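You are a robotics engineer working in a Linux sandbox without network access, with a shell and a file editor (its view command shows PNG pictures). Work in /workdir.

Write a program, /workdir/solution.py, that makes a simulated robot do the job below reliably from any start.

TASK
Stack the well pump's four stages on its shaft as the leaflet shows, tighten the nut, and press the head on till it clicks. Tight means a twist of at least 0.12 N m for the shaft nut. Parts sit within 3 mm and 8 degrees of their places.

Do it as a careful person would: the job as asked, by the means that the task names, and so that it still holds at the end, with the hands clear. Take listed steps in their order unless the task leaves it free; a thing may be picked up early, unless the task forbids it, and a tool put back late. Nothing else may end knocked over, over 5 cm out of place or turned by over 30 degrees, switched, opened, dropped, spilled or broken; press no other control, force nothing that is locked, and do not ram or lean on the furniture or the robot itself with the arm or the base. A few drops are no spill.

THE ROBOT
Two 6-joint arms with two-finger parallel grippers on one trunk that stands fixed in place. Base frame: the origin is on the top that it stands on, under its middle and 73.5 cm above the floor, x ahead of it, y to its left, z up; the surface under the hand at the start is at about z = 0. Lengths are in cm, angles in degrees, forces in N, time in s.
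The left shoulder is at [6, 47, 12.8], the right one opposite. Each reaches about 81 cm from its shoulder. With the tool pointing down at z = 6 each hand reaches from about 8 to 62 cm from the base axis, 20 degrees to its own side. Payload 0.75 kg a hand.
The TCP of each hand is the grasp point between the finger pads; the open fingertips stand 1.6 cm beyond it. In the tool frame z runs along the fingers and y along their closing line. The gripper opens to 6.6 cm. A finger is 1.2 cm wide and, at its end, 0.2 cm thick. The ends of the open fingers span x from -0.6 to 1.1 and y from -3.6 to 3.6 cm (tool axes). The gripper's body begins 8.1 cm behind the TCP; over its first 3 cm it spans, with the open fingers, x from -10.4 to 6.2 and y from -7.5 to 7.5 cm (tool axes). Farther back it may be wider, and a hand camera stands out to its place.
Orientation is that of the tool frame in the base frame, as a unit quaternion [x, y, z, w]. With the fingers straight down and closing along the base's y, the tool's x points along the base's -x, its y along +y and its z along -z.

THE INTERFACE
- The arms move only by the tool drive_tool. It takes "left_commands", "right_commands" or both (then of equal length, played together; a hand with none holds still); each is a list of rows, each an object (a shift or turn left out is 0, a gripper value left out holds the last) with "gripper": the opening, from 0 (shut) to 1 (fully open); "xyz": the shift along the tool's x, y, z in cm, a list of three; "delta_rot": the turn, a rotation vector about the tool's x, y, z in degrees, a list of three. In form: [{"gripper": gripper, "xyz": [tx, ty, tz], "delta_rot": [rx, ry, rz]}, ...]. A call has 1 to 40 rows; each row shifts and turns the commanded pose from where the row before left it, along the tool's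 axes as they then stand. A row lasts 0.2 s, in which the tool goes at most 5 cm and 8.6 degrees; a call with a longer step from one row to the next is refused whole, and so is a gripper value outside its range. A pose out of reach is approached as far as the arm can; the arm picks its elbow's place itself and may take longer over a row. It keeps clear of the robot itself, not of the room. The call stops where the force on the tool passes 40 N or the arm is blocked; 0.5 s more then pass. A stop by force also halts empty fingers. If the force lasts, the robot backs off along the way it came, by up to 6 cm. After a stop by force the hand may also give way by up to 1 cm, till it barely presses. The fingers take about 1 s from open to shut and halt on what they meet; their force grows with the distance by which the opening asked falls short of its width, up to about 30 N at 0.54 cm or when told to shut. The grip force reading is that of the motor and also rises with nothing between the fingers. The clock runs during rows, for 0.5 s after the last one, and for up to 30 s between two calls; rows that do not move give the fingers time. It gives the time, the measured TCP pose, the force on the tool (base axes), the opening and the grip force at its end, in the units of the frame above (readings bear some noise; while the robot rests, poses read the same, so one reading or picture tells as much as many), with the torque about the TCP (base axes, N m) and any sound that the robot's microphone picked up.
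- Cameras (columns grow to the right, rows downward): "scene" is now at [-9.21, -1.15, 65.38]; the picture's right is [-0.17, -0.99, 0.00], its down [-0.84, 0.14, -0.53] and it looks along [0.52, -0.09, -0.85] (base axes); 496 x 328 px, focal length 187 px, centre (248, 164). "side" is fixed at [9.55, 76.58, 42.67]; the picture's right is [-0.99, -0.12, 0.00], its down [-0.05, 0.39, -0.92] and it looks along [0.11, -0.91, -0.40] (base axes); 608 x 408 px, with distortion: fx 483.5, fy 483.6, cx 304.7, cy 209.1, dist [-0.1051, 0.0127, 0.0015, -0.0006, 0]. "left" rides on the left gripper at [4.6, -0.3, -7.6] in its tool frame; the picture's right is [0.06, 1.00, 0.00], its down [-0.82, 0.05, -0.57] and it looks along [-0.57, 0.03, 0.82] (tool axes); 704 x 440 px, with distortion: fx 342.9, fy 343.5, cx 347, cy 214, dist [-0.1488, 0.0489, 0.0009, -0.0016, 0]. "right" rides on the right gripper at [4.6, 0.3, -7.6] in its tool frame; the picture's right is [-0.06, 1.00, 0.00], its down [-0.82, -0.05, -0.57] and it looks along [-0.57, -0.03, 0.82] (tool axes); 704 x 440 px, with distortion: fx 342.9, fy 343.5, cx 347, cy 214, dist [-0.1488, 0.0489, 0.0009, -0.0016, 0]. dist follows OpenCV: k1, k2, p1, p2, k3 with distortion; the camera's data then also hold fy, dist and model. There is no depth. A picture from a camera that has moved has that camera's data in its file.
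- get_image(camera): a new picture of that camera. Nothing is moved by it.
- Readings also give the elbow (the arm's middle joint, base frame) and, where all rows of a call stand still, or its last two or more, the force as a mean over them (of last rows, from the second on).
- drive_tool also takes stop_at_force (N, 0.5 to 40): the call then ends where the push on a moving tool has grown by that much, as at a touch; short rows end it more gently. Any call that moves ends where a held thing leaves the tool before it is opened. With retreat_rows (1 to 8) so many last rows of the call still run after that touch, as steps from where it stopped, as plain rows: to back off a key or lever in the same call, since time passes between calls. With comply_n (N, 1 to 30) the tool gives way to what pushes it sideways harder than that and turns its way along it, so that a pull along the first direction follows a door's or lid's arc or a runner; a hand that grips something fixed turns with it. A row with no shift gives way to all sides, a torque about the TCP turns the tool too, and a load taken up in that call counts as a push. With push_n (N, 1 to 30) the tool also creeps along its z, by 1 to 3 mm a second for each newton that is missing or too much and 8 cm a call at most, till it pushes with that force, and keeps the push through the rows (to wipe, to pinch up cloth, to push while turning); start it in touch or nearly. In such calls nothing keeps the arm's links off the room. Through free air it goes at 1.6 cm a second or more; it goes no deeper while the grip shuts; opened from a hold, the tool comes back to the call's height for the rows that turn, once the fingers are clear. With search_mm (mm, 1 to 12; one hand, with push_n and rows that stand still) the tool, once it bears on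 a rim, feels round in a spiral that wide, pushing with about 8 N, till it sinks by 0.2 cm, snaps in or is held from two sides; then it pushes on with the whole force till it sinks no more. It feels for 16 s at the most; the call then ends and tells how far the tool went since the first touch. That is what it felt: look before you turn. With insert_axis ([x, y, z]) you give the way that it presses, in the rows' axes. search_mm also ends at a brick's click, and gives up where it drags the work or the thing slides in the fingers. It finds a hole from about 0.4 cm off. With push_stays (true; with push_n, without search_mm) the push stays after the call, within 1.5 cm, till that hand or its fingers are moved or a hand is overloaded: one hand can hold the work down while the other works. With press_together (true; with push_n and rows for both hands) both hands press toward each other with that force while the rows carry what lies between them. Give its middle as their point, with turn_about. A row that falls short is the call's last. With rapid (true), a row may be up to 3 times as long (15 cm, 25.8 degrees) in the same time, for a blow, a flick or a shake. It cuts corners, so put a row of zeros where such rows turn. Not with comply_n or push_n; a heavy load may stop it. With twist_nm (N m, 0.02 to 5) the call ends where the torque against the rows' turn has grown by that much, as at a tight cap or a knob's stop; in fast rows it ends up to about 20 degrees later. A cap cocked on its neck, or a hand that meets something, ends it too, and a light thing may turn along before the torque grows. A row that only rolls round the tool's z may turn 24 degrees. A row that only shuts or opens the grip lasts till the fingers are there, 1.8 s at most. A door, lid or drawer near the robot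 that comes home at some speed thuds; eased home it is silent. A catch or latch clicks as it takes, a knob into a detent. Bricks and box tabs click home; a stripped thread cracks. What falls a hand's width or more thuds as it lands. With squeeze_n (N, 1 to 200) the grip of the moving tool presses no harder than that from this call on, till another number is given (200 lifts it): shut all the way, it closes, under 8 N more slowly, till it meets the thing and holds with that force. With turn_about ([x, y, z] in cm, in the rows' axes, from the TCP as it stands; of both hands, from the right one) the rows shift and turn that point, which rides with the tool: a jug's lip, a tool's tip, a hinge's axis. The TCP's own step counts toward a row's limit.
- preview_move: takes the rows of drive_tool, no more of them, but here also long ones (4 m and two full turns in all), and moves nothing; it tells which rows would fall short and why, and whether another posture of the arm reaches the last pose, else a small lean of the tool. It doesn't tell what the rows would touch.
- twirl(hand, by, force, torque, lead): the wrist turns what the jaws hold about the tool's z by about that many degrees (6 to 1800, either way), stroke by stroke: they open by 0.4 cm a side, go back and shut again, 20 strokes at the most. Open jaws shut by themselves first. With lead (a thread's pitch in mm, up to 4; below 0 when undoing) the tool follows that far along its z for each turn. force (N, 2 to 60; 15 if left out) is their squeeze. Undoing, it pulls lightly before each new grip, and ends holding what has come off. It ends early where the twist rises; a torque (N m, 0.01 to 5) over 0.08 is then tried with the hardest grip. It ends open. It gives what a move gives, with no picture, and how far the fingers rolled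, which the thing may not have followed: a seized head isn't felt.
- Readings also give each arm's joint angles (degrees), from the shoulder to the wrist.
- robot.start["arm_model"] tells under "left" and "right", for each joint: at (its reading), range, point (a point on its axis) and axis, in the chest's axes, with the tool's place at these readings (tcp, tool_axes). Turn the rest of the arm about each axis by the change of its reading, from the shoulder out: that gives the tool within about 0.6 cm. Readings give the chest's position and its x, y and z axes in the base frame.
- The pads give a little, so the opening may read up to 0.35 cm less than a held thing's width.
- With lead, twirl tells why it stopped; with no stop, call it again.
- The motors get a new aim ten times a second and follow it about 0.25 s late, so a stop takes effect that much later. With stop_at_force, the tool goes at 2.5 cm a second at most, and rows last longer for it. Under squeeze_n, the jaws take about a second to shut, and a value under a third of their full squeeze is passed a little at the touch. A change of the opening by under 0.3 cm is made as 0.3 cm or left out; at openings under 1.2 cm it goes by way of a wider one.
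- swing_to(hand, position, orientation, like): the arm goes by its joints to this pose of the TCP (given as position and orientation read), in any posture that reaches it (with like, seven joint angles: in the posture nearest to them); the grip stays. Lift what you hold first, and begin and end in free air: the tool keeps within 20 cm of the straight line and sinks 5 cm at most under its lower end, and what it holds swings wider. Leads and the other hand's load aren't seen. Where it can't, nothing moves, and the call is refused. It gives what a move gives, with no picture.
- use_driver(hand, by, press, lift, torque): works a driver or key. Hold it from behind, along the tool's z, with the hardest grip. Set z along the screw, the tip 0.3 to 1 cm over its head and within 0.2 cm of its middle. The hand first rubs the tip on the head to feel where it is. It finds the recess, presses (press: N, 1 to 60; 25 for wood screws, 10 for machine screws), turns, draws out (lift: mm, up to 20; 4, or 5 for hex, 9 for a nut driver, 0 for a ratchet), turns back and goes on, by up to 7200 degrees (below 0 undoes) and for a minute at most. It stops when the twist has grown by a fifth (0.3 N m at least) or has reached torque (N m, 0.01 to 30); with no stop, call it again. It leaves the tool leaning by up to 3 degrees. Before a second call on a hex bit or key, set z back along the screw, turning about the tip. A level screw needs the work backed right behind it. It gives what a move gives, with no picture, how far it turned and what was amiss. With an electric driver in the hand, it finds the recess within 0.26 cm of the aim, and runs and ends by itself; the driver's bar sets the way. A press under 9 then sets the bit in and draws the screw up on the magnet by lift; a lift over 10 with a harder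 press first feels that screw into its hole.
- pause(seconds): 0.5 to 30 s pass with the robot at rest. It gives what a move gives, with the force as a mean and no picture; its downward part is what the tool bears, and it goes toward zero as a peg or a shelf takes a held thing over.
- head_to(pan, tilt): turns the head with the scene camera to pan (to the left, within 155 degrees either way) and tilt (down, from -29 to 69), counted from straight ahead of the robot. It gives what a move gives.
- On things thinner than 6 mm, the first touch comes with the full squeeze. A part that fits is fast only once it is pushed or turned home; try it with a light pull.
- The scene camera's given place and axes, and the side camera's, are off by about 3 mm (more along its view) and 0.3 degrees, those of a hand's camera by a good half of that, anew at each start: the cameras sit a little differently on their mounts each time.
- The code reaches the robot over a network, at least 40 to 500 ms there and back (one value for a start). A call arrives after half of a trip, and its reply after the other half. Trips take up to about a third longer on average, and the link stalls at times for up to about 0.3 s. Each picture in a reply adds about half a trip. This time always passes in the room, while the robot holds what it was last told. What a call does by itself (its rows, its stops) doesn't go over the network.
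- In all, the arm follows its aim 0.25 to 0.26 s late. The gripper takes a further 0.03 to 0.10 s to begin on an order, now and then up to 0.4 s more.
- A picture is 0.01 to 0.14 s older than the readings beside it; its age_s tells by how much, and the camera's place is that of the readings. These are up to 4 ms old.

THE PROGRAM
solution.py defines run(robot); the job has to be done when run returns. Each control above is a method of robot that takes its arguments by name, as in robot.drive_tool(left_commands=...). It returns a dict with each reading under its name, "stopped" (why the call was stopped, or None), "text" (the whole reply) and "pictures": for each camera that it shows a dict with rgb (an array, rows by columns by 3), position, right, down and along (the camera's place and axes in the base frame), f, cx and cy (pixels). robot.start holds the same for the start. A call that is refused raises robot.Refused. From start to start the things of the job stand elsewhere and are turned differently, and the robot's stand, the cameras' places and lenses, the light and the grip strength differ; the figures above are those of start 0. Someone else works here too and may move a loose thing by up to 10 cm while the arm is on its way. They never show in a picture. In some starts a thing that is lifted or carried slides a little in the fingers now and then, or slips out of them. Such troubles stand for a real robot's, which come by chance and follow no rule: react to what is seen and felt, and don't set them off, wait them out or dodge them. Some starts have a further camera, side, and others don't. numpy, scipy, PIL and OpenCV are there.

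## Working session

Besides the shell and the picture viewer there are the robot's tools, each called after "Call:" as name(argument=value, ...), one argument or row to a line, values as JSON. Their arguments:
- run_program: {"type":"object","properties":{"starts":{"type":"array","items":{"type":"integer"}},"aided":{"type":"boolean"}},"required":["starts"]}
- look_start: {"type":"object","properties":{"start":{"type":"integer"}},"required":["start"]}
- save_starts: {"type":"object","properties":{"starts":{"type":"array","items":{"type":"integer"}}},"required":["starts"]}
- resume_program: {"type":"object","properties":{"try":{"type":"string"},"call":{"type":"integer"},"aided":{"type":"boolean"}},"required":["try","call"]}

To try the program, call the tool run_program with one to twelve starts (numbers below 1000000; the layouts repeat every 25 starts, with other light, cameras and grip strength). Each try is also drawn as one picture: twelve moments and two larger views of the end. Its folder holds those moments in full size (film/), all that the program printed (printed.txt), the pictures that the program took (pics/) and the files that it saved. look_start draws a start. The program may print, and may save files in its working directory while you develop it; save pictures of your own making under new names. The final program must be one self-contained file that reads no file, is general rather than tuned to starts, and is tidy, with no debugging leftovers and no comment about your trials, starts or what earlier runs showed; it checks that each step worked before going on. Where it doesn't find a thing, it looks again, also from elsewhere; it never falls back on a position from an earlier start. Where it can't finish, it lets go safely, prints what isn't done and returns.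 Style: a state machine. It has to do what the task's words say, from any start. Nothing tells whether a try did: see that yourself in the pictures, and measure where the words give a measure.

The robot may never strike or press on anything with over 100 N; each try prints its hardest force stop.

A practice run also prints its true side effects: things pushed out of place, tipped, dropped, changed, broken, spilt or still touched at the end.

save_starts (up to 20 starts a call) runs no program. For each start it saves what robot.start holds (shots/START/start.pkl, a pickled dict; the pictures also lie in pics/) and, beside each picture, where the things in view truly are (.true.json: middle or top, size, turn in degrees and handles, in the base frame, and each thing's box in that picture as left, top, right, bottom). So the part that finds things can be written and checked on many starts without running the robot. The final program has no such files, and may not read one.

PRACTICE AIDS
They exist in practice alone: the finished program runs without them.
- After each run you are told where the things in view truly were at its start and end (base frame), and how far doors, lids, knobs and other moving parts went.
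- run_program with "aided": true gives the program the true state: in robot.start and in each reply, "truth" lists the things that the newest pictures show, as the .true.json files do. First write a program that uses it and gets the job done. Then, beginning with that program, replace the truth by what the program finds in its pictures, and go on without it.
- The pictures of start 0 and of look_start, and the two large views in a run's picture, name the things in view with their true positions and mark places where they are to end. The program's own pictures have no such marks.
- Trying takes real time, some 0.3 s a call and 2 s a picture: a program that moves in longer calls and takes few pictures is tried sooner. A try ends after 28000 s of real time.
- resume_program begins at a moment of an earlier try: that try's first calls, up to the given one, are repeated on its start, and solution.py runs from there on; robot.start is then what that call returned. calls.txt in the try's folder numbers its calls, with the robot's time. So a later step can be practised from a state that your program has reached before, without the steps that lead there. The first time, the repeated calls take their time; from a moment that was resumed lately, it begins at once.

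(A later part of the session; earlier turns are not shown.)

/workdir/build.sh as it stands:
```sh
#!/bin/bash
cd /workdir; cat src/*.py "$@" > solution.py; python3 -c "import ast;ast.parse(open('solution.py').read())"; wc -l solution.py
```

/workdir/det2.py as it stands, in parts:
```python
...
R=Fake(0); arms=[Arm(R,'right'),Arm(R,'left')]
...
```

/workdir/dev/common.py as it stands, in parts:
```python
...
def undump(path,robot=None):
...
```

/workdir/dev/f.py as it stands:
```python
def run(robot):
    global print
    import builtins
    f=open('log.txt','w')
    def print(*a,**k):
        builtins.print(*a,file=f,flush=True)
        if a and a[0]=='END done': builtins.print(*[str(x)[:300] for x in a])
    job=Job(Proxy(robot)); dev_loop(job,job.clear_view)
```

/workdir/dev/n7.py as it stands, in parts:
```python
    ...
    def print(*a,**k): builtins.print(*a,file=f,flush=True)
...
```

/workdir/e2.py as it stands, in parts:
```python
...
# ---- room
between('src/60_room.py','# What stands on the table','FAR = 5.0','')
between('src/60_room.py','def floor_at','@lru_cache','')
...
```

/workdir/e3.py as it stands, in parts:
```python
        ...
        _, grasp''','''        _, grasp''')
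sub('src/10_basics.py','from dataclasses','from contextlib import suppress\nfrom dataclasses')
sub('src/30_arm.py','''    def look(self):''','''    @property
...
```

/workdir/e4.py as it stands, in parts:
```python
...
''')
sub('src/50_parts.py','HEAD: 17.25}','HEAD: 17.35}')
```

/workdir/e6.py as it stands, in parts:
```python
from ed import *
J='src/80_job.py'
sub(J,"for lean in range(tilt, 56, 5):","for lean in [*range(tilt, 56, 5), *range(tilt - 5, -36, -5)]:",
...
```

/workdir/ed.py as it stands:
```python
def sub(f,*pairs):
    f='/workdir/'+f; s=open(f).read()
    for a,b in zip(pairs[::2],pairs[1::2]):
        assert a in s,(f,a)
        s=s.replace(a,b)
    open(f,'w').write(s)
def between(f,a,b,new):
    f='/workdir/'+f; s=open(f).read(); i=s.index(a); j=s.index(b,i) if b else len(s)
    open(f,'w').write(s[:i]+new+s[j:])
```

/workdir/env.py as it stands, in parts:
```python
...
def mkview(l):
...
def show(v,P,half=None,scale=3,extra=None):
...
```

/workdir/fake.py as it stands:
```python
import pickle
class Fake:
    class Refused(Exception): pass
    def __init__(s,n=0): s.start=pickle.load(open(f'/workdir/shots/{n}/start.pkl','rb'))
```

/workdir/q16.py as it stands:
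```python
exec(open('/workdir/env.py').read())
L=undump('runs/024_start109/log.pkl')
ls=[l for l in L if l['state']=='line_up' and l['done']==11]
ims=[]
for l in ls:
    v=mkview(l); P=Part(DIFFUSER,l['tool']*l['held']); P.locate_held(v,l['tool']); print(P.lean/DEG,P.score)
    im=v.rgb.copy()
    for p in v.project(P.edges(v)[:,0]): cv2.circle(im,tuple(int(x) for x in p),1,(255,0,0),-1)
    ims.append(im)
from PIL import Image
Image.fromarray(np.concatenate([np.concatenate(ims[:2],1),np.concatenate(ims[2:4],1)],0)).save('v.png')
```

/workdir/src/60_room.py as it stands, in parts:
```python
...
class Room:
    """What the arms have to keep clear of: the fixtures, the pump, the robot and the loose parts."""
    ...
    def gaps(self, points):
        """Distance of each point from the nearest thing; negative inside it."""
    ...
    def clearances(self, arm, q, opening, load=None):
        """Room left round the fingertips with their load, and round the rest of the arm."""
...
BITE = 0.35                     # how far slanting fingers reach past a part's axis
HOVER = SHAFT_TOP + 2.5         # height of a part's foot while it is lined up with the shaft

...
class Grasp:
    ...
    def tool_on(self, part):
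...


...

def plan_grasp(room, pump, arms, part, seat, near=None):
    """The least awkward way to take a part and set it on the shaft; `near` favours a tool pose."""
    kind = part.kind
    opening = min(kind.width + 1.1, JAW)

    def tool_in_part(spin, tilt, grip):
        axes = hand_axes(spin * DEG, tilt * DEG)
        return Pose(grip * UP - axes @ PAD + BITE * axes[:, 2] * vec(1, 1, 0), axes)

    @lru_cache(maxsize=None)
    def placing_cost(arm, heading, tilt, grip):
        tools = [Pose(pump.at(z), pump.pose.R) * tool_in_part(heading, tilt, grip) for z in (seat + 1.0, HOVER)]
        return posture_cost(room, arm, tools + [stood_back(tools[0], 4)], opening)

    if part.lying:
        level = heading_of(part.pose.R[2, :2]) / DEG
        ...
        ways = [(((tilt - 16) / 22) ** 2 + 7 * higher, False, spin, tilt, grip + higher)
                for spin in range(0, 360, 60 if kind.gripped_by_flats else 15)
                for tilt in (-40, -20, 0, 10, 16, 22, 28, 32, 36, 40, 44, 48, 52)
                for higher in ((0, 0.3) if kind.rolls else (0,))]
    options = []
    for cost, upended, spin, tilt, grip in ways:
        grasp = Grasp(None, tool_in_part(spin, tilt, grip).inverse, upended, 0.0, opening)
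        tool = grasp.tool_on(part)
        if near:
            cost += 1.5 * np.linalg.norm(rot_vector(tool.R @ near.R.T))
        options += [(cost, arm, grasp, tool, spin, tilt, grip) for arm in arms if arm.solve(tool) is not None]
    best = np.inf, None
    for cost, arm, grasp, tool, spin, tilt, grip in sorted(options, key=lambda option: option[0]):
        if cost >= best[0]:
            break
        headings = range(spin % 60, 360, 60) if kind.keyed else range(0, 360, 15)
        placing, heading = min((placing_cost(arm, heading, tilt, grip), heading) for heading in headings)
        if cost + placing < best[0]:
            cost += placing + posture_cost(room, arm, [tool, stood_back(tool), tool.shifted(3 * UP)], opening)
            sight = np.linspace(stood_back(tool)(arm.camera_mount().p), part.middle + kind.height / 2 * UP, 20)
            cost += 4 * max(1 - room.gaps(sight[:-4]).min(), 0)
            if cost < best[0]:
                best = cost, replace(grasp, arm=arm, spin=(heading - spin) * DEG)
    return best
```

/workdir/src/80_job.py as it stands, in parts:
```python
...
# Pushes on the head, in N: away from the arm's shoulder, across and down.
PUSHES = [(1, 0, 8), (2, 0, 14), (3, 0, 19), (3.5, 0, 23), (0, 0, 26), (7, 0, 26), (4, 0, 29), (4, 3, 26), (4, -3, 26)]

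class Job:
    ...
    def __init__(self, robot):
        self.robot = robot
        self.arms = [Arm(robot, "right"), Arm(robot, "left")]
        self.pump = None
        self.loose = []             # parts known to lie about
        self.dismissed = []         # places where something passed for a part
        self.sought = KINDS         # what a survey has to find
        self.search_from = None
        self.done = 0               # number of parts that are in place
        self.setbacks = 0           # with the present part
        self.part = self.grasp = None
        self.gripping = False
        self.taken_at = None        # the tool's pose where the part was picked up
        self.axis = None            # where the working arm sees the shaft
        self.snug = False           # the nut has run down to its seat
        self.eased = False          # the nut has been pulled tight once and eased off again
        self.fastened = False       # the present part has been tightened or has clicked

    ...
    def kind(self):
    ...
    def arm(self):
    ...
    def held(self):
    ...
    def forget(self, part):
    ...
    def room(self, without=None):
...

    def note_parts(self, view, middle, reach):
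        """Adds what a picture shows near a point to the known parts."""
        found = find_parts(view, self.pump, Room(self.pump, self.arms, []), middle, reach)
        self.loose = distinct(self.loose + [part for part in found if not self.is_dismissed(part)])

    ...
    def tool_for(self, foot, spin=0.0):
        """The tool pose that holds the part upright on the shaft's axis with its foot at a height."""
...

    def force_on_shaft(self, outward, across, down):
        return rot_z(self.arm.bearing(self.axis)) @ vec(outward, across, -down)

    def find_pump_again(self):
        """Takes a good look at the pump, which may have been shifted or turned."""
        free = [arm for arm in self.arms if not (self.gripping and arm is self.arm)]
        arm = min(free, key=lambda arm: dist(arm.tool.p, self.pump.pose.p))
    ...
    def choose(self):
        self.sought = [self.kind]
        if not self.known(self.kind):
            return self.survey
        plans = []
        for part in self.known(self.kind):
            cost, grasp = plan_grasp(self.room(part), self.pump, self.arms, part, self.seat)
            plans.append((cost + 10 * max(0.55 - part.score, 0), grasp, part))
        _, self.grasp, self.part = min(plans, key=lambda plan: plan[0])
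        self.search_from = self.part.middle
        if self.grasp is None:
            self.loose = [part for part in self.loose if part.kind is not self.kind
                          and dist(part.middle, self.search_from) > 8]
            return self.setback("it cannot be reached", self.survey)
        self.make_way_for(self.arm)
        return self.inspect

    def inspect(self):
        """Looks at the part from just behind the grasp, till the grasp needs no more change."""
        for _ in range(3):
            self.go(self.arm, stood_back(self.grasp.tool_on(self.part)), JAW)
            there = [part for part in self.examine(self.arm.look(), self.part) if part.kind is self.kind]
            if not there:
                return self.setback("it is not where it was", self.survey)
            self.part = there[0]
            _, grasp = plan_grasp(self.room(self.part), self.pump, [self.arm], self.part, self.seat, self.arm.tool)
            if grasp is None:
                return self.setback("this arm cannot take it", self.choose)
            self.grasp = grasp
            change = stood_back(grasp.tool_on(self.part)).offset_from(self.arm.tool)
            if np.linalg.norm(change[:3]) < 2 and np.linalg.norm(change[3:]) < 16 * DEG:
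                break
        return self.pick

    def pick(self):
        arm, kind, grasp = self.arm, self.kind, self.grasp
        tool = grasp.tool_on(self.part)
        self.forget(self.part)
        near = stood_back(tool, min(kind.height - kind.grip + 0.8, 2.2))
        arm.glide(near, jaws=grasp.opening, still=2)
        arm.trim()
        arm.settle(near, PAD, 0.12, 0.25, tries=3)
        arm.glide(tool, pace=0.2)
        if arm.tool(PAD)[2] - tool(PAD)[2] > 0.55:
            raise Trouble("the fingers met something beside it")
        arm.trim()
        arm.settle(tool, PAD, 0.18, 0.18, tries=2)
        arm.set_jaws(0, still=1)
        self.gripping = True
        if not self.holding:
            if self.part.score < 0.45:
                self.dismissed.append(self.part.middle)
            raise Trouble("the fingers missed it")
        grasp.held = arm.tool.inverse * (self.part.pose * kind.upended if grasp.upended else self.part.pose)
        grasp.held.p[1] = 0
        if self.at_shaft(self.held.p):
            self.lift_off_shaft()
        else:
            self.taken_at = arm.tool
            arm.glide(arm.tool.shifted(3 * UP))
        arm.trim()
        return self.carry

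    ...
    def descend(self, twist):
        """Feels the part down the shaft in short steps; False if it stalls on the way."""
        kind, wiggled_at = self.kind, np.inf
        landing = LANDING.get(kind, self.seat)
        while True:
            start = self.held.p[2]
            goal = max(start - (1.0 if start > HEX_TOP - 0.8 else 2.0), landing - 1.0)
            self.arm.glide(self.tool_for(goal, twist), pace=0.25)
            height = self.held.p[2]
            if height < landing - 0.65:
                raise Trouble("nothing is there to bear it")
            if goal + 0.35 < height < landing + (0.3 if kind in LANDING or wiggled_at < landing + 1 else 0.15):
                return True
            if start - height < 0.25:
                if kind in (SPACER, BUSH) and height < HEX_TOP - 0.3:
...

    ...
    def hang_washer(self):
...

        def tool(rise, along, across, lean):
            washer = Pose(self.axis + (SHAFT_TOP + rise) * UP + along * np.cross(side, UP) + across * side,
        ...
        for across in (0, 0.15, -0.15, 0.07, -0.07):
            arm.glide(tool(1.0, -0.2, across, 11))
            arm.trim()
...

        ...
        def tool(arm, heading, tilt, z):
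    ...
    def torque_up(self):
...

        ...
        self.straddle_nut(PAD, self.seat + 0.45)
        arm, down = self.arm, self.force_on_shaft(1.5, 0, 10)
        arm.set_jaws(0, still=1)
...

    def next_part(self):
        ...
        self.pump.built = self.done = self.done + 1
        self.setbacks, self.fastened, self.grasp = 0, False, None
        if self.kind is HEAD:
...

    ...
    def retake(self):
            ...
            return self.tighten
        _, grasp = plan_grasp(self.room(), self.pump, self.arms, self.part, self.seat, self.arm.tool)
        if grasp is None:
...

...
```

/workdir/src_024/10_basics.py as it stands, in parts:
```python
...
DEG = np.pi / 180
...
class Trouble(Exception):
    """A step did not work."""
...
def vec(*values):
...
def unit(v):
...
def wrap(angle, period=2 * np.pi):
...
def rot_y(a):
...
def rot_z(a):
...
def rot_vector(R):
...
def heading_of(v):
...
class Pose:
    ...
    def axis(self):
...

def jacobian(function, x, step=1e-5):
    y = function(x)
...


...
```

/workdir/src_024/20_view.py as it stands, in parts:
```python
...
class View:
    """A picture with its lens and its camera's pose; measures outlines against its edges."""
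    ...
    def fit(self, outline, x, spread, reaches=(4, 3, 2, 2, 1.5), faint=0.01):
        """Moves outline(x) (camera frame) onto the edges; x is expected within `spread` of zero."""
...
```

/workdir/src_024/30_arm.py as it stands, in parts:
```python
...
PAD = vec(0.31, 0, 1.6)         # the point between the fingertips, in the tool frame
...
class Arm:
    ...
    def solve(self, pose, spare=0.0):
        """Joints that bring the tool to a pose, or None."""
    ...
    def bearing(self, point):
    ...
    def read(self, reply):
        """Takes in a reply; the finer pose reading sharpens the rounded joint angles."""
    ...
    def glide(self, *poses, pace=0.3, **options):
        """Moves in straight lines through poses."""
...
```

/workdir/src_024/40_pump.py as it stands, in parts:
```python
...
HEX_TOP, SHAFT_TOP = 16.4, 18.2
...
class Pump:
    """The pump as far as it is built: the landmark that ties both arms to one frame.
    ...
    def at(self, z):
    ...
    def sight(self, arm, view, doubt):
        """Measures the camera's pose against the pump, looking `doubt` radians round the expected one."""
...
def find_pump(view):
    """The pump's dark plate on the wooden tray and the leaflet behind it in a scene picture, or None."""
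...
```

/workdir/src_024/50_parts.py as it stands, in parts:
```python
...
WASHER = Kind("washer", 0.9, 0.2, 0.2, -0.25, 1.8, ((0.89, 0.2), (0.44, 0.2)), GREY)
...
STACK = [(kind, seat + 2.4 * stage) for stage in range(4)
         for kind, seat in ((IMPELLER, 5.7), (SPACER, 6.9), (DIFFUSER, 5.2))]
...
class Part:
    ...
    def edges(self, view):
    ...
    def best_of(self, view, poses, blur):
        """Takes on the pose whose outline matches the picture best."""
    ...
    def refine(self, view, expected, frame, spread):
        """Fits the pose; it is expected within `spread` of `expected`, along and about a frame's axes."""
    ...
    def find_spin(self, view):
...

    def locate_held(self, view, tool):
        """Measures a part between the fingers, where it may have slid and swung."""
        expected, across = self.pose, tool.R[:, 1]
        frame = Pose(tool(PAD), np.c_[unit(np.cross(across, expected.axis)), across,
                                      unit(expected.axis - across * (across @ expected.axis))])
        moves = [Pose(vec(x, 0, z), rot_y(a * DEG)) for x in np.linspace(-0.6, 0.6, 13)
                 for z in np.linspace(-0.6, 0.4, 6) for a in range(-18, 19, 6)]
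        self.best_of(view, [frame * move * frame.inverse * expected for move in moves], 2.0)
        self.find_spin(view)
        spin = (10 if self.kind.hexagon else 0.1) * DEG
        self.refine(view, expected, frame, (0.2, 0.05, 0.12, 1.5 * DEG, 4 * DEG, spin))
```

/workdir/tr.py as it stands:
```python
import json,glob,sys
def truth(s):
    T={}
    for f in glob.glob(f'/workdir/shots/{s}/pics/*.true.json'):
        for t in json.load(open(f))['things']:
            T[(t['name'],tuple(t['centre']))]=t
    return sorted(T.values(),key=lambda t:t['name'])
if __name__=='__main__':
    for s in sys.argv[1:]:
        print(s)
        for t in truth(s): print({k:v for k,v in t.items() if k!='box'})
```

```bash
cd /workdir && cp -r src src_028 && cat > e1.py <<'E'
from ed import *
between('src/50_parts.py','    def locate_held(self, view, tool):',None,'''    def locate_held(self, view, tool):
        """Measures a part between the fingers, where it may have slid and swung."""
        last, across = self.pose, tool.R[:, 1]
        frame = Pose(tool(PAD), np.c_[unit(np.cross(across, last.axis)), across,
                                      unit(last.axis - across * (across @ last.axis))])
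        moves = [Pose(vec(x, 0, z), rot_y(a * DEG)) for x in np.linspace(-0.6, 0.6, 13)
                 for z in np.linspace(-0.6, 0.4, 6) for a in range(-18, 19, 6)]
        spread = 0.2, 0.05, 0.12, 1.5 * DEG, 4 * DEG, (10 if self.kind.hexagon else 0.1) * DEG
        fits = []
        for swing in (0, 22, -22):
            self.pose = expected = frame * Pose(np.zeros(3), rot_y(swing * DEG)) * frame.inverse * last
            self.best_of(view, [frame * move * frame.inverse * expected for move in moves], 2.0)
            self.find_spin(view)
            self.refine(view, expected, frame, spread)
            fits.append((self.score - 0.05 * bool(swing), self.pose))
            if fits[-1][0] > 0.45:
                break
        self.score, self.pose = max(fits, key=lambda fit: fit[0])


''')
sub('src/60_room.py',
'''def plan_grasp(room, pump, arms, part, seat, near=None):
    """The least awkward way to take a part and set it on the shaft; `near` favours a tool pose."""
''','''def plan_grasp(room, pump, arms, part, seat, near=None, failed=()):
    """The least awkward way to take a part and set it on the shaft.

    It favours the tool pose `near` and shuns the `failed` ones.
    """
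''',
'''        if near:
            cost += 1.5 * np.linalg.norm(rot_vector(tool.R @ near.R.T))
''','''        cost += 1.5 * turn_between(tool, near) if near else 0
        cost += sum(4 * max(1 - turn_between(tool, other) / (40 * DEG), 0) for other in failed)
''',
'''            cost += 4 * max(1 - room.gaps(sight[:-4]).min(), 0)
''','''            cost += 4 * max(1 - room.gaps(sight[:-4]).min(), 0)
            wide, shut = [room.clearances(arm, arm.solve(tool), width)[0] for width in (opening, kind.width)]
            cost += 60 * max(min(wide, 0) - shut, 0)        # the fingers would close on what the part lies on
''')
sub('src/10_basics.py','''def jacobian(''','''def turn_between(a, b):
    return np.arccos(np.clip((np.sum(a.R * b.R) - 1) / 2, -1, 1))


def jacobian(''')
sub('src/80_job.py',
'''        self.gripping = False
        self.taken_at''','''        self.failed_grasps = []     # tool poses at which the present part was not got hold of
        self.gripping = False
        self.taken_at''',
'''    def note_parts(self''','''    def plan(self, part, arms, near=None):
        return plan_grasp(self.room(part), self.pump, arms, part, self.seat, near, self.failed_grasps)

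    def note_parts(self''',
'plan_grasp(self.room(part), self.pump, self.arms, part, self.seat)\n','self.plan(part, self.arms)\n',
'plan_grasp(self.room(self.part), self.pump, [self.arm], self.part, self.seat, self.arm.tool)','self.plan(self.part, [self.arm], self.arm.tool)',
'plan_grasp(self.room(), self.pump, self.arms, self.part, self.seat, self.arm.tool)','self.plan(self.part, self.arms, self.arm.tool)',
'''        self.forget(self.part)
        near = stood_back''','''        self.forget(self.part)
        self.failed_grasps.append(tool)
        near = stood_back''',
'''            raise Trouble("the fingers missed it")
''','''            raise Trouble("the fingers missed it")
        self.failed_grasps.pop()
''',
'''self.setbacks, self.fastened, self.grasp = 0, False, None''','''self.setbacks, self.fastened, self.grasp, self.failed_grasps = 0, False, None, []''',
'''            self.arm.glide(self.tool_for(goal, twist), pace=0.25)
''','''            while goal < start - 0.3 and self.arm.solve(self.tool_for(goal, twist)) is None:
                goal += 0.2
            self.arm.glide(self.tool_for(goal, twist), pace=0.25)
''',
'''PUSHES = [(1, 0, 8), (2, 0, 14), (3, 0, 19), (3.5, 0, 23), (0, 0, 26), (7, 0, 26), (4, 0, 29), (4, 3, 26), (4, -3, 26)]''',
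'''PUSHES = [(0, 0, 8), (0, 0, 14), (0, 0, 19), (0, 0, 23), (0, 0, 27), (4, 0, 27), (-4, 0, 27), (0, 3, 27), (0, -3, 27)]''',
'''    def force_on_shaft(self, outward, across, down):
        return rot_z(self.arm.bearing(self.axis)) @ vec(outward, across, -down)
''','''    def force_on_shaft(self, outward, across, down):
        """What to ask for to get a force: a hand that bears down gives way inward, the more so if it slants."""
        axes = rot_z(self.arm.bearing(self.axis))
        slant = self.arm.tool.axis @ axes[:, 0]
        return axes @ vec(outward + down * np.interp(slant, (0.27, 0.5), (0.15, 0.36)), across, -down)
''',
'self.force_on_shaft(1.5, 0, 10)','self.force_on_shaft(0, 0, 10)')
E
python3 e1.py && python3 q16.py && cat > q17.py <<'E'
exec(open('/workdir/env.py').read())
import multiprocessing as mp
def f(r):
    L=undump(r); out=[]
    for l in L:
        if l['state']=='line_up':
            k=STACK[l['done']][0]; v=mkview(l); P=Part(k,l['tool']*l['held']); e=P.pose; P.locate_held(v,l['tool'])
            sw=np.arccos(min(1,P.pose.axis@e.axis))/DEG
            if sw>8 or P.score<0.46: out.append('%d%s sw%.0f sc%.2f'%(l['done'],k.name[:3],sw,P.score))
    return r[5:17],out
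with mp.Pool(2) as p:
    for x in p.imap(f,sorted(glob.glob('runs/024_*/log.pkl'))): print(*x)
E
OMP_NUM_THREADS=1 python3 q17.py
```

```text
25.48485163724578 0.6207214355468749
23.19309070830997 0.41061217784881593
24.491796857510987 0.51667879465464
1.705355439218034 0.5897180769178603
024_start101 []
024_start102 []
024_start103 ['14was sw16 sc0.38']
024_start107 []
024_start109 ['11dif sw25 sc0.62', '11dif sw23 sc0.41', '11dif sw24 sc0.52']
024_start110 []
024_start111 []
024_start114 ['7spa sw16 sc0.40']
024_start116 []
024_start120 []
024_start122 []
024_start123 ['4spa sw3 sc0.45']
```

```bash
cd /workdir && cat > q16.py <<'E'
exec(open('/workdir/env.py').read())
ims=[]
for s,d in ((103,14),(114,7),(123,4)):
  L=undump('runs/024_start%d/log.pkl'%s)
  for l in [l for l in L if l['state']=='line_up' and l['done']==d]:
    v=mkview(l); P=Part(STACK[d][0],l['tool']*l['held']); e=Part(P.kind,P.pose); P.locate_held(v,l['tool']); print(s,P.lean/DEG,P.score,l['opening'])
    ims.append(show(v,P,70,3,e.edges(v)[:,0]))
from PIL import Image
ims=[np.asarray(i) for i in ims]
while len(ims)%4: ims.append(ims[0]*0)
Image.fromarray(np.concatenate([np.concatenate(ims[k:k+4],1) for k in range(0,len(ims),4)],0)).save('v.png')
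E
python3 q16.py; grep -A32 "line_up 14" runs/024_start103/log.txt | head -50 | cut -c1-140; grep -A24 "line_up 7" runs/024_start114/log.txt | head -50 | cut -c1-140
```

```text
103 1.965670544756852 0.6625018119812012 1.66
103 16.54032641262801 0.38213636029151177 1.66
114 16.11329678360812 0.3992381171574669 1.48
114 6.2671180171078404 0.5392993146722966 1.48
123 2.559601080935287 0.4541608155942431 1.51
123 2.0964028673096373 0.5272703769160252 1.51
[457] t=873 real=1726 line_up 14
   washer left mid [35.59 -9.9  20.53] yaw -45 lean 2.0 sc 0.66 tooltilt 33 axis [ 0.   -0.05  0.  ] pad [ 0.16 -0.06 -0.21]
[458] t=0 real=1728 hang_washer 14
    g [-0.06  0.16 18.83] 1.66
    g [ 0.09 -0.06 18.33] 1.66
    g [ 0.06  0.25 19.29] 1.66
    g [ 0.2  -0.05 18.28] 1.66
    g [-0.2   0.06 18.86] 1.66
    g [ 0.03 -0.12 18.26] 1.66
    g [ 0.11  0.18 19.08] 1.66
    g [ 0.09 -0.12 18.27] 1.66
    g [-0.14  0.12 19.2 ] 1.66
    g [ 0.03 -0.19 18.17] 1.66
Step 15, washer: it does not go over the tip
[478] t=926 real=1996 recover 14
    follow 11 True [0.06 0.1 ] yaw 0.1
[483] t=0 real=2030 carry 14
[485] t=950 real=2046 line_up 14
   washer left mid [35.53 -9.98 20.53] yaw -45 lean 16.5 sc 0.38 tooltilt 49 axis [0. 0. 0.] pad [ 0.21 -0.07 -0.07]
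[486] t=0 real=2048 hang_washer 14
    g [-0.1   0.46 18.93] 1.66
    g [-0.06  0.01 17.47] 1.66
[491] t=964 real=2102 release 14
[494] t=969 real=2156 check 14
    follow 1.5 True [0.08 0.06] yaw 0.1
   washer left mid [35.47 -9.92 16.9 ] yaw -0 lean 2.3 sc 0.48 tooltilt 49 rise -0.00
[495] t=0 real=2158 next_part 14
[495] t=0 real=2158 choose 15
[496] t=974 real=2163 inspect 15
    examine nut(24.0,-33.7,2.0)0.69 -> nut(24.0,-33.8,2.1)0.68 
   nut right mid [ 23.95 -33.8    2.11] yaw -18 lean 0.2 sc 0.68 tooltilt 16
[498] t=0 real=2169 pick 15
   open 1.41 force 32.9 pad in part [0.05 0.08 0.74]
[503] t=987 real=2183 carry 15
[504] t=991 real=2191 line_up 15
   nut right mid [ 35.22 -10.11  21.31] yaw -16 lean 0.8 sc 0.61 tooltilt 17 axis [-0.06  0.05  0.  ] pad [0.14 0.23 0.87]
[505] t=0 real=2192 lower 15
    g [-0.04  0.05 19.44] 1.41
    g [ 0.01  0.02 18.47] 1.41
    g [ 0.15  0.17 18.33] 1.41
    WIGGLE [ 0.14  0.14 18.33] 1.41
    g [ 0.22  0.23 18.28] 1.41
    g [-0.06 -0.11 18.99] 1.41
    g [ 0.01  0.05 18.27] 1.41
    g [ 0.11  0.16 18.16] 1.41
    WIGGLE [-0.19 -0.03 17.83] 1.41
    g [-0.18 -0.   17.81] 1.41
[518] t=1015 real=2397 release 15
[521] t=1019 real=2416 check 15
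    follow 1.5 True [0.08 0.18] yaw 0.2
[283] t=524 real=927 line_up 7
   spacer left mid [ 34.96 -14.47  21.57] yaw -106 lean 16.1 sc 0.40 tooltilt 60 axis [ 0.08 -0.05  0.  ] pad [0.13 0.15 0.45]
[284] t=0 real=928 lower 7
    g [ 0.03  0.   19.07] 1.48
    g [ 0.11 -0.05 18.45] 1.48
    g [ 0.08 -0.07 18.41] 1.48
    WIGGLE [ 0.01 -0.09 17.76] 1.48
    g [ 0.01 -0.06 16.96] 1.48
    g [ 0.05 -0.12 16.82] 1.48
    WIGGLE [-0.04  0.01 16.19] 1.48
    g [-0.05 -0.02 15.54] 1.48
    g [-0.05 -0.04 14.35] 1.48
    g [-0.05 -0.06 13.16] 1.48
    g [-0.04 -0.07 11.91] 1.48
    g [-0.04 -0.07 11.91] 1.48
Step 8, spacer: a pose is out of the left arm's reach
[297] t=557 real=1048 recover 7
    follow 11 True [ 0.06 -0.02] yaw 0.0
[302] t=0 real=1088 carry 7
[304] t=583 real=1105 line_up 7
   spacer left mid [ 35.32 -14.63  20.95] yaw -105 lean 6.3 sc 0.54 tooltilt 54 axis [ 0.07 -0.    0.  ] pad [-0.21 -0.18  0.55]
[305] t=0 real=1107 lower 7
    g [-0.03  0.08 19.23] 1.48
    g [ 0.08 -0.13 18.21] 1.48
    g [ 0.07 -0.17 17.7 ] 1.48
    g [ 0.04 -0.2  17.22] 1.48
    g [ 0.08 -0.18 16.8 ] 1.48
    g [ 0.13 -0.28 16.6 ] 1.48
    WIGGLE [ 0.19 -0.34 15.69] 1.48
    g [ 0.16 -0.33 15.17] 1.48
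    g [ 0.13 -0.35 13.58] 1.48
    g [ 0.15 -0.36 12.12] 1.48
    g [ 0.16 -0.44 11.75] 1.48
[318] t=607 real=1198 release 7
[321] t=612 real=1209 check 7
    follow 1.5 False [ 0.06 -0.02] yaw 0.0
   spacer left mid [ 34.98 -14.48  12.38] yaw 0 lean 0.8 sc 0.53 tooltilt 54 rise 0.08
[322] t=0 real=1212 next_part 7
[322] t=0 real=1212 choose 8
[323] t=618 real=1219 inspect 8
    examine dif(15.9,-11.0,1.4)0.52 -> dif(16.3,-11.4,2.0)0.65 
    examine dif(16.3,-11.4,2.0)0.65 -> dif(16.3,-11.4,2.0)0.69 
   diffuser right mid [ 16.29 -11.39   2.03] yaw -1 lean 14.7 sc 0.69 tooltilt 10
[327] t=0 real=1232 pick 8
```

View /workdir/v.png

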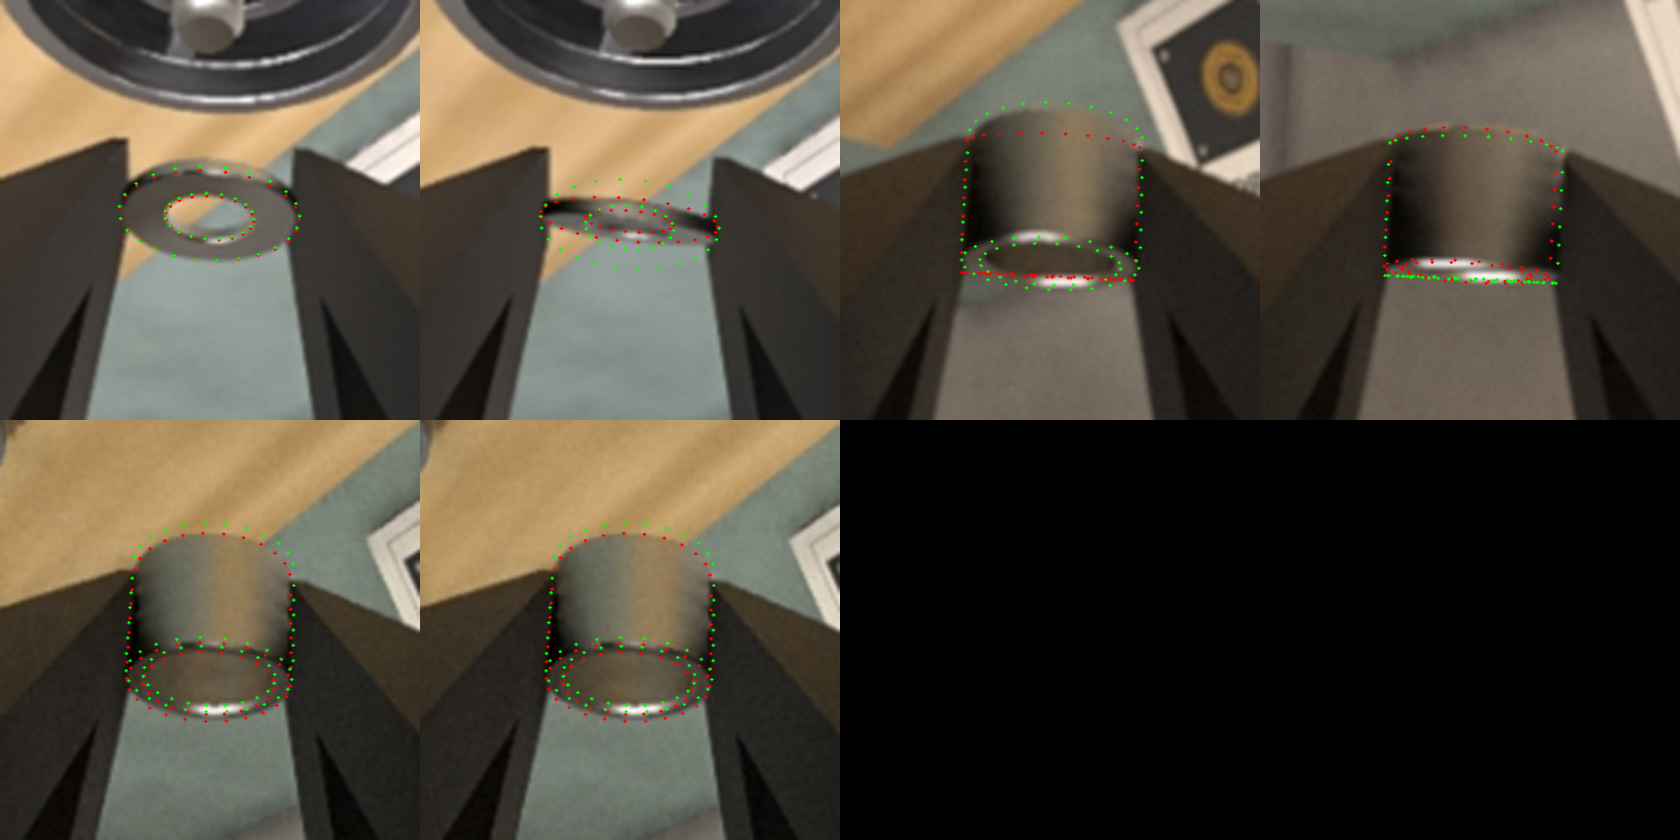

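```bash
cd /workdir && cat > e1.py <<'E'
from ed import *
sub('src/50_parts.py','for a in range(-18, 19, 6)]','for a in (-5, 0, 5)]',
'for swing in (0, 22, -22):','for swing in (0, 14, -14, 28, -28):',
'''            fits.append((self.score - 0.05 * bool(swing), self.pose))
            if fits[-1][0] > 0.45:
                break
        self.score, self.pose = max(fits, key=lambda fit: fit[0])
''','''            fits.append((self.score - 0.003 * abs(swing), self.score, self.pose))
            if fits[0][0] > 0.5:
                break
        _, self.score, self.pose = max(fits, key=lambda fit: fit[0])
''')
E
python3 e1.py; sed -i "s/glob.glob('runs\/024_\*\/log.pkl')/glob.glob('runs\/02[34]_*\/log.pkl')/; s/sw>8 or P.score<0.46/sw>6 or P.score<0.5/" q17.py; OMP_NUM_THREADS=1 python3 q17.py
```

```text
023_start0/l ['10spa sw2 sc0.50']
023_start1/l []
023_start10/ ['4spa sw2 sc0.49']
023_start14/ ['10spa sw6 sc0.60', '14was sw7 sc0.52']
023_start2/l []
023_start4/l []
023_start6/l []
023_start7/l ['10spa sw2 sc0.50', '14was sw33 sc0.70']
024_start101 []
024_start102 []
024_start103 ['14was sw17 sc0.42']
024_start107 []
024_start109 ['11dif sw25 sc0.67', '11dif sw25 sc0.64', '11dif sw25 sc0.64']
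024_start110 []
024_start111 []
024_start114 ['7spa sw7 sc0.51']
024_start116 []
024_start120 []
024_start122 []
024_start123 []
```

```bash
cd /workdir && (OMP_NUM_THREADS=1 python3 dry.py 0 1 2 3 4 5 6 7 8 9 10 11 12 > d1.txt 2>&1 & OMP_NUM_THREADS=1 python3 dry.py 13 14 15 16 17 18 19 20 21 22 23 24 > d2.txt 2>&1; wait); cat d1.txt d2.txt | cut -c1-330
```

```text
0 -10 survey26(17/17)[] ir36 sr32 dl36 ir32 sr10 dr16 ir16 sl36 dr10 ir32 sl36 dr-0 br36 sr16 wl32 nr16 Tr0 hr16 sim 770 calls 381 pics 93 cpu 21
1 -10 survey25(17/17)[] ir36 sr32 dl36 ir32 sl36 dr28 ir16 sl36 dr16 ir32 sr32 dr16 bl36 sr16 wl32 nr16 Tr0 hr16 sim 781 calls 382 pics 92 cpu 26
[53.5 -3.3  0.8]
2 -10 survey26(17/17)[] ir36 sr32 dl40 ir32 sr10 dr22 ir16 sl36 dr16 ir32 sr-59 dr10 bl36 sr16 wl32 nr16 Tr0 hr16 sim 782 calls 383 pics 93 cpu 21
3 -10 survey25(17/17)[] ir36 sr32 dr32 ir32 sr16 dr28 ir16 sl36 dr16 ir32 sl-66 dr16 bl36 sr16 wl32 nr16 Tr0 hr16 sim 761 calls 380 pics 92 cpu 19
<string>:68: RuntimeWarning: invalid value encountered in arccos
4 0 survey26(17/17)[] ir36 sl36 dr36 il22 sl22 dr28 il22 sl22 dr22 il22 sl22 dr22 bl22 sr22 wl16 nr22 Tr5 hr28 sim 800 calls 385 pics 93 cpu 20
5 -10 survey28(17/17)[] ir36 sr32 dr36 ir32 sr16 dr22 ir16 sr32 dr10 ir32 sl36 dr0 br40 sr16 wl32 nr16 Tr0 hr16 sim 747 calls 379 pics 95 cpu 20
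6 5 survey26(17/17)[] ir36 sl32 dl36 il22 sl16 dl28 il16 sl16 dr28 il16 sl28 dr28 bl36 sr32 wl10 nl16 Tl0 hr32 sim 784 calls 383 pics 93 cpu 20
7 -10 survey25(17/17)[] ir36 sr32 dl40 ir32 sr32 dr22 ir16 sr32 dr16 ir32 sl36 dr16 bl36 sr16 wl32 nr52 Tr0 hr16 sim 775 calls 380 pics 92 cpu 20
8 0 survey24(17/17)[] ir36 sl32 dr36 il22 sr22 dr28 il22 sl22 dr22 il22 sl28 dr22 bl22 sr22 wl16 nr22 Tr5 hr28 sim 790 calls 383 pics 91 cpu 20
9 -10 survey25(17/17)[] ir36 sr32 dl40 ir32 sr28 dr28 ir16 sl36 dr16 ir32 sr-59 dr10 bl36 sr16 wl32 nr16 Tr0 hr16 sim 781 calls 382 pics 92 cpu 20
10 0 survey21(17/17)[] ir36 sl32 dl36 il22 sl22 dl28 il22 sl22 dr22 il22 sl28 dr22 bl22 sr22 wl16 nr22 Tr5 hr28 sim 760 calls 376 pics 88 cpu 21
11 0 survey25(17/17)[] ir36 sl32 dl36 il22 sl22 dr28 il22 sl22 dr22 il22 sl22 dr22 bl16 sr22 wl16 nr22 Tr5 hr28 sim 785 calls 382 pics 92 cpu 20
12 0 survey39(16/16)[] ir36 sl32 dl36 il22 sl22 dr28 il22 sl22 dr22 il22 sl22 dr22 bl22 sr22 was:none nr22 Tr5 hr22 sim 792 calls 384 pics 103 cpu 21
<string>:68: RuntimeWarning: invalid value encountered in arccos
13 0 survey26(17/17)[] ir36 sl36 dl36 il22 sl22 dl28 il22 sl22 dr22 il22 sl22 dr22 bl22 sr22 wl16 nr22 Tr5 hr28 sim 773 calls 381 pics 93 cpu 21
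14 -15 survey28(17/17)[] ir36 sr32 dr36 ir32 sr16 dr22 ir16 sr48 dr16 ir16 sl-59 dr32 bl59 sr16 wr44 !!hang_washer:washer:a pose is out of the right arm's reach[ 35.2 -15.   20.8] nr16 Tr0 hr16 sim 752 calls 375 pics 94 cpu 23
15 0 survey27(17/17)[] ir36 sr32 dr36 il22 sl22 dl28 il22 sl22 dr22 il22 sl22 dr22 bl22 sr28 wl16 nr22 Tr5 hr28 sim 795 calls 384 pics 94 cpu 21
16 -5 survey25(17/17)[] ir36 sl36 dl36 ir32 sr16 dr22 il28 sl28 dr16 il28 sr28 dr16 bl28 sr16 wl22 nr16 Tr0 hr22 sim 779 calls 382 pics 92 cpu 21
17 -10 survey24(17/17)[] ir36 sr32 dl40 ir32 sr32 dr22 ir16 sr36 dr16 ir32 sl36 dr16 bl36 sr16 wl32 nr16 Tr0 hr16 sim 755 calls 379 pics 91 cpu 21
18 0 survey25(17/17)[] ir36 sr36 dl36 il22 sr22 dr28 il22 sl22 dr22 il22 sl22 dr22 bl22 sr22 wl16 nr22 Tr5 hr28 sim 782 calls 382 pics 92 cpu 20
19 5 survey23(17/17)[] ir36 sl36 dl36 il22 sl16 dl16 il16 sl16 dl16 il16 sl22 dr28 bl10 sr28 wl10 nl16 Tl0 hr32 sim 749 calls 376 pics 90 cpu 21
20 -10 survey24(17/17)[] ir36 sr32 dl36 ir32 sr28 dr22 ir16 sr32 dr16 ir32 sl36 dr10 bl36 sr16 wl32 nr16 Tr0 hr16 sim 758 calls 379 pics 91 cpu 20
21 -10 survey39(16/17)[('head', array([ 47.2, -48. ,   3.2]))] ir36 sr32 dl36 ir32 sr16 dr22 ir16 sr22 dr16 ir32 sr36 dr10 br36 sr16 wl32 nr22 Tr0 hea:none sim 770 calls 377 pics 103 cpu 22
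22 -15 survey29(17/17)[] ir36 sr32 dr36 ir32 sr16 dr22 ir16 sr22 dr16 ir16 sr44 dr40 br32 sr16 wr44 !!hang_washer:washer:a pose is out of the right arm's reach[ 35.2 -15.   20.8] nr10 Tr0 hr16 sim 732 calls 374 pics 95 cpu 21
23 -10 survey27(17/17)[] ir36 sr32 dr36 ir32 sr16 dr22 ir16 sl36 dr16 ir32 sr-66 dr16 bl36 sr16 wl32 nr59 Tr0 hr16 sim 766 calls 380 pics 94 cpu 19
24 -10 survey27(17/17)[] ir36 sr32 dr32 ir32 sr22 dr22 ir16 sr22 dr16 ir32 sl36 dr16 bl36 sr16 wl32 nr16 Tr0 hr16 sim 756 calls 380 pics 94 cpu 19
```

```bash
cd /workdir && cat > e1.py <<'E'
from ed import *
sub('src/60_room.py','''for z in (seat + 1.0, HOVER)]
''','''for z in (seat + 1.0, HOVER)]
        if kind is WASHER:
            tools.append(Pose(pump.at(SHAFT_TOP + 1), pump.pose.R) * tool_in_part(heading, tilt + WASHER_SLANT + 3, grip))
''','''HOVER = SHAFT_TOP + 2.5 ''','''WASHER_SLANT = 11               # degrees by which the washer is tipped to hang it on the shaft
HOVER = SHAFT_TOP + 2.5 ''')
sub('src/80_job.py','def tool(rise, along, across, lean):','def tool(rise, along, across, lean=WASHER_SLANT):',', across, 11)',', across)')
E
python3 e1.py; grep -n "across" src/80_job.py | sed -n 1,20p; cat > q18.py <<'E'
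exec(open('/workdir/env.py').read())
for y0 in (-15,-10,-5,0,5):
  p=find_pump(View(Fake(0).start['pictures']['scene'])); P=Pose(vec(35.2,y0,0)); pump=Pump(P,P*p.pose.inverse*p.leaflet); pump.built=14
  W=Part(WASHER,Pose(P(vec(-3,31.5,2.0)))); room=Room(pump,arms,[])
  for a in arms:
    c,g=plan_grasp(room,pump,[a],W,16.8)
    if g:
        t=g.tool_on(W); print(y0,a.side,'cost %.1f'%c,'tilt %.0f'%(np.arctan2(-g.held.R[0,2],-g.held.R[2,2])/DEG),'closing %.0f'%(wrap(heading_of(t.R[:,1]),np.pi)/DEG),[round(room.clearances(a,a.solve(t),w)[0],2) for w in (2.9,1.8)],(a.solve(t)/DEG).round(0))
    else: print(y0,a.side,None)
E
python3 q18.py
```

```text
14:# Pushes on the head, in N: away from the arm's shoulder, across and down.
139:    def force_on_shaft(self, outward, across, down):
143:        return axes @ vec(outward + down * np.interp(slant, (0.27, 0.5), (0.15, 0.36)), across, -down)
373:        """Lands the washer aslant on the tip and draws it across, so that its hole catches."""
377:        def tool(rise, along, across, lean=WASHER_SLANT):
378:            washer = Pose(self.axis + (SHAFT_TOP + rise) * UP + along * np.cross(side, UP) + across * side,
381:        for across in (0, 0.15, -0.15, 0.07, -0.07):
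382:            arm.glide(tool(1.0, -0.2, across))
384:            arm.settle(tool(0.45, -0.2, across), self.grasp.held.p, 0.08, 0.15, tries=3)
385:            arm.glide(tool(-0.2, -0.2, across), tool(-0.4, 0.15, across), tool(-0.8, 0, 0, 6), pace=0.06)
-15 right cost 6.6 tilt 44 closing -60 [np.float64(0.24), np.float64(0.08)] [ 76.  58.  44. -40.  52.  64.]
-15 left cost 7.1 tilt 44 closing -60 [np.float64(0.24), np.float64(0.08)] [ -70.   25.  108.   48.   67. -127.]
-10 right cost 20.3 tilt 48 closing -30 [np.float64(0.13), np.float64(-0.19)] [ 71.  59.  44. -17.  31.  22.]
-10 left cost 4.0 tilt 32 closing 75 [np.float64(0.31), np.float64(0.31)] [-55.   3. 135.  52.  26. -85.]
-5 right None
-5 left cost 2.2 tilt 22 closing 75 [np.float64(0.38), np.float64(0.33)] [-45.  -2. 136.  23.  28. -49.]
0 right None
0 left cost 1.0 tilt 16 closing 60 [np.float64(0.43), np.float64(0.11)] [-31.  -5. 139.   0.  30.  -1.]
5 right None
5 left cost 0.4 tilt 10 closing 75 [np.float64(0.47), np.float64(0.34)] [-23.  -6. 139.   2.  38.  -9.]
```

```bash
cd /workdir && cat > e1.py <<'E'
from ed import *
sub('src/60_room.py','cost += 60 * max(min(wide, 0) - shut, 0)        #','cost += 30 * max(min(wide, 0.2) - shut, 0)      #')
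E
python3 e1.py; python3 q18.py; (OMP_NUM_THREADS=1 python3 dry.py 14 4 16 > d1.txt 2>&1 & OMP_NUM_THREADS=1 python3 dry.py 22 6 20 > d2.txt 2>&1; wait); cat d1.txt d2.txt | cut -c1-330
```

```text
-15 right cost 10.2 tilt 44 closing -60 [np.float64(0.24), np.float64(0.08)] [ 76.  58.  44. -40.  52.  64.]
-15 left cost 7.1 tilt 44 closing -75 [np.float64(0.24), np.float64(0.24)] [-34.  37.  85. -31.  91. 140.]
-10 right cost 18.5 tilt 48 closing -30 [np.float64(0.13), np.float64(-0.19)] [ 71.  59.  44. -17.  31.  22.]
-10 left cost 4.0 tilt 32 closing 75 [np.float64(0.31), np.float64(0.31)] [-55.   3. 135.  52.  26. -85.]
-5 right None
-5 left cost 2.2 tilt 22 closing 75 [np.float64(0.38), np.float64(0.33)] [-45.  -2. 136.  23.  28. -49.]
0 right None
0 left cost 1.1 tilt 16 closing 75 [np.float64(0.43), np.float64(0.33)] [-34.  -5. 138.  10.  32. -27.]
5 right None
5 left cost 0.4 tilt 10 closing 75 [np.float64(0.47), np.float64(0.34)] [-23.  -6. 139.   2.  38.  -9.]
14 -15 survey28(17/17)[] ir36 sr32 dr36 ir32 sr16 dr22 ir16 sr48 dr16 ir16 sl-59 dr32 bl59 sr16 wl44 nr16 Tr0 hr16 sim 775 calls 381 pics 95 cpu 27
<string>:68: RuntimeWarning: invalid value encountered in arccos
4 0 survey26(17/17)[] ir36 sl36 dr36 il22 sl22 dr28 il22 sl22 dr22 il22 sl22 dr22 bl22 sr22 wl16 nr22 Tr5 hr28 sim 800 calls 385 pics 93 cpu 25
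16 -5 survey25(17/17)[] ir36 sl36 dl36 ir32 sr16 dr22 il28 sl28 dr16 il28 sr28 dr16 bl28 sr16 wl22 nr16 Tr0 hr22 sim 779 calls 382 pics 92 cpu 23
22 -15 survey29(17/17)[] ir36 sr32 dr36 ir32 sr16 dr22 ir16 sr22 dr16 ir16 sr44 dr40 br32 sr16 wl44 nr10 Tr0 hr16 sim 753 calls 380 pics 96 cpu 24
6 5 survey26(17/17)[] ir36 sl32 dl36 il22 sl16 dl28 il16 sl16 dr28 il16 sl28 dr28 bl36 sr32 wl10 nl16 Tl0 hr32 sim 784 calls 383 pics 93 cpu 29
20 -10 survey24(17/17)[] ir36 sr32 dl36 ir32 sr28 dr22 ir16 sr32 dr16 ir32 sl36 dr10 bl36 sr16 wl32 nr16 Tr0 hr16 sim 758 calls 379 pics 91 cpu 22
```

```bash
cd /workdir && rm -rf src_029 && cp -r src src_029 && ./build.sh dev/common.py dev/f.py
```

```text
2007 solution.py
```

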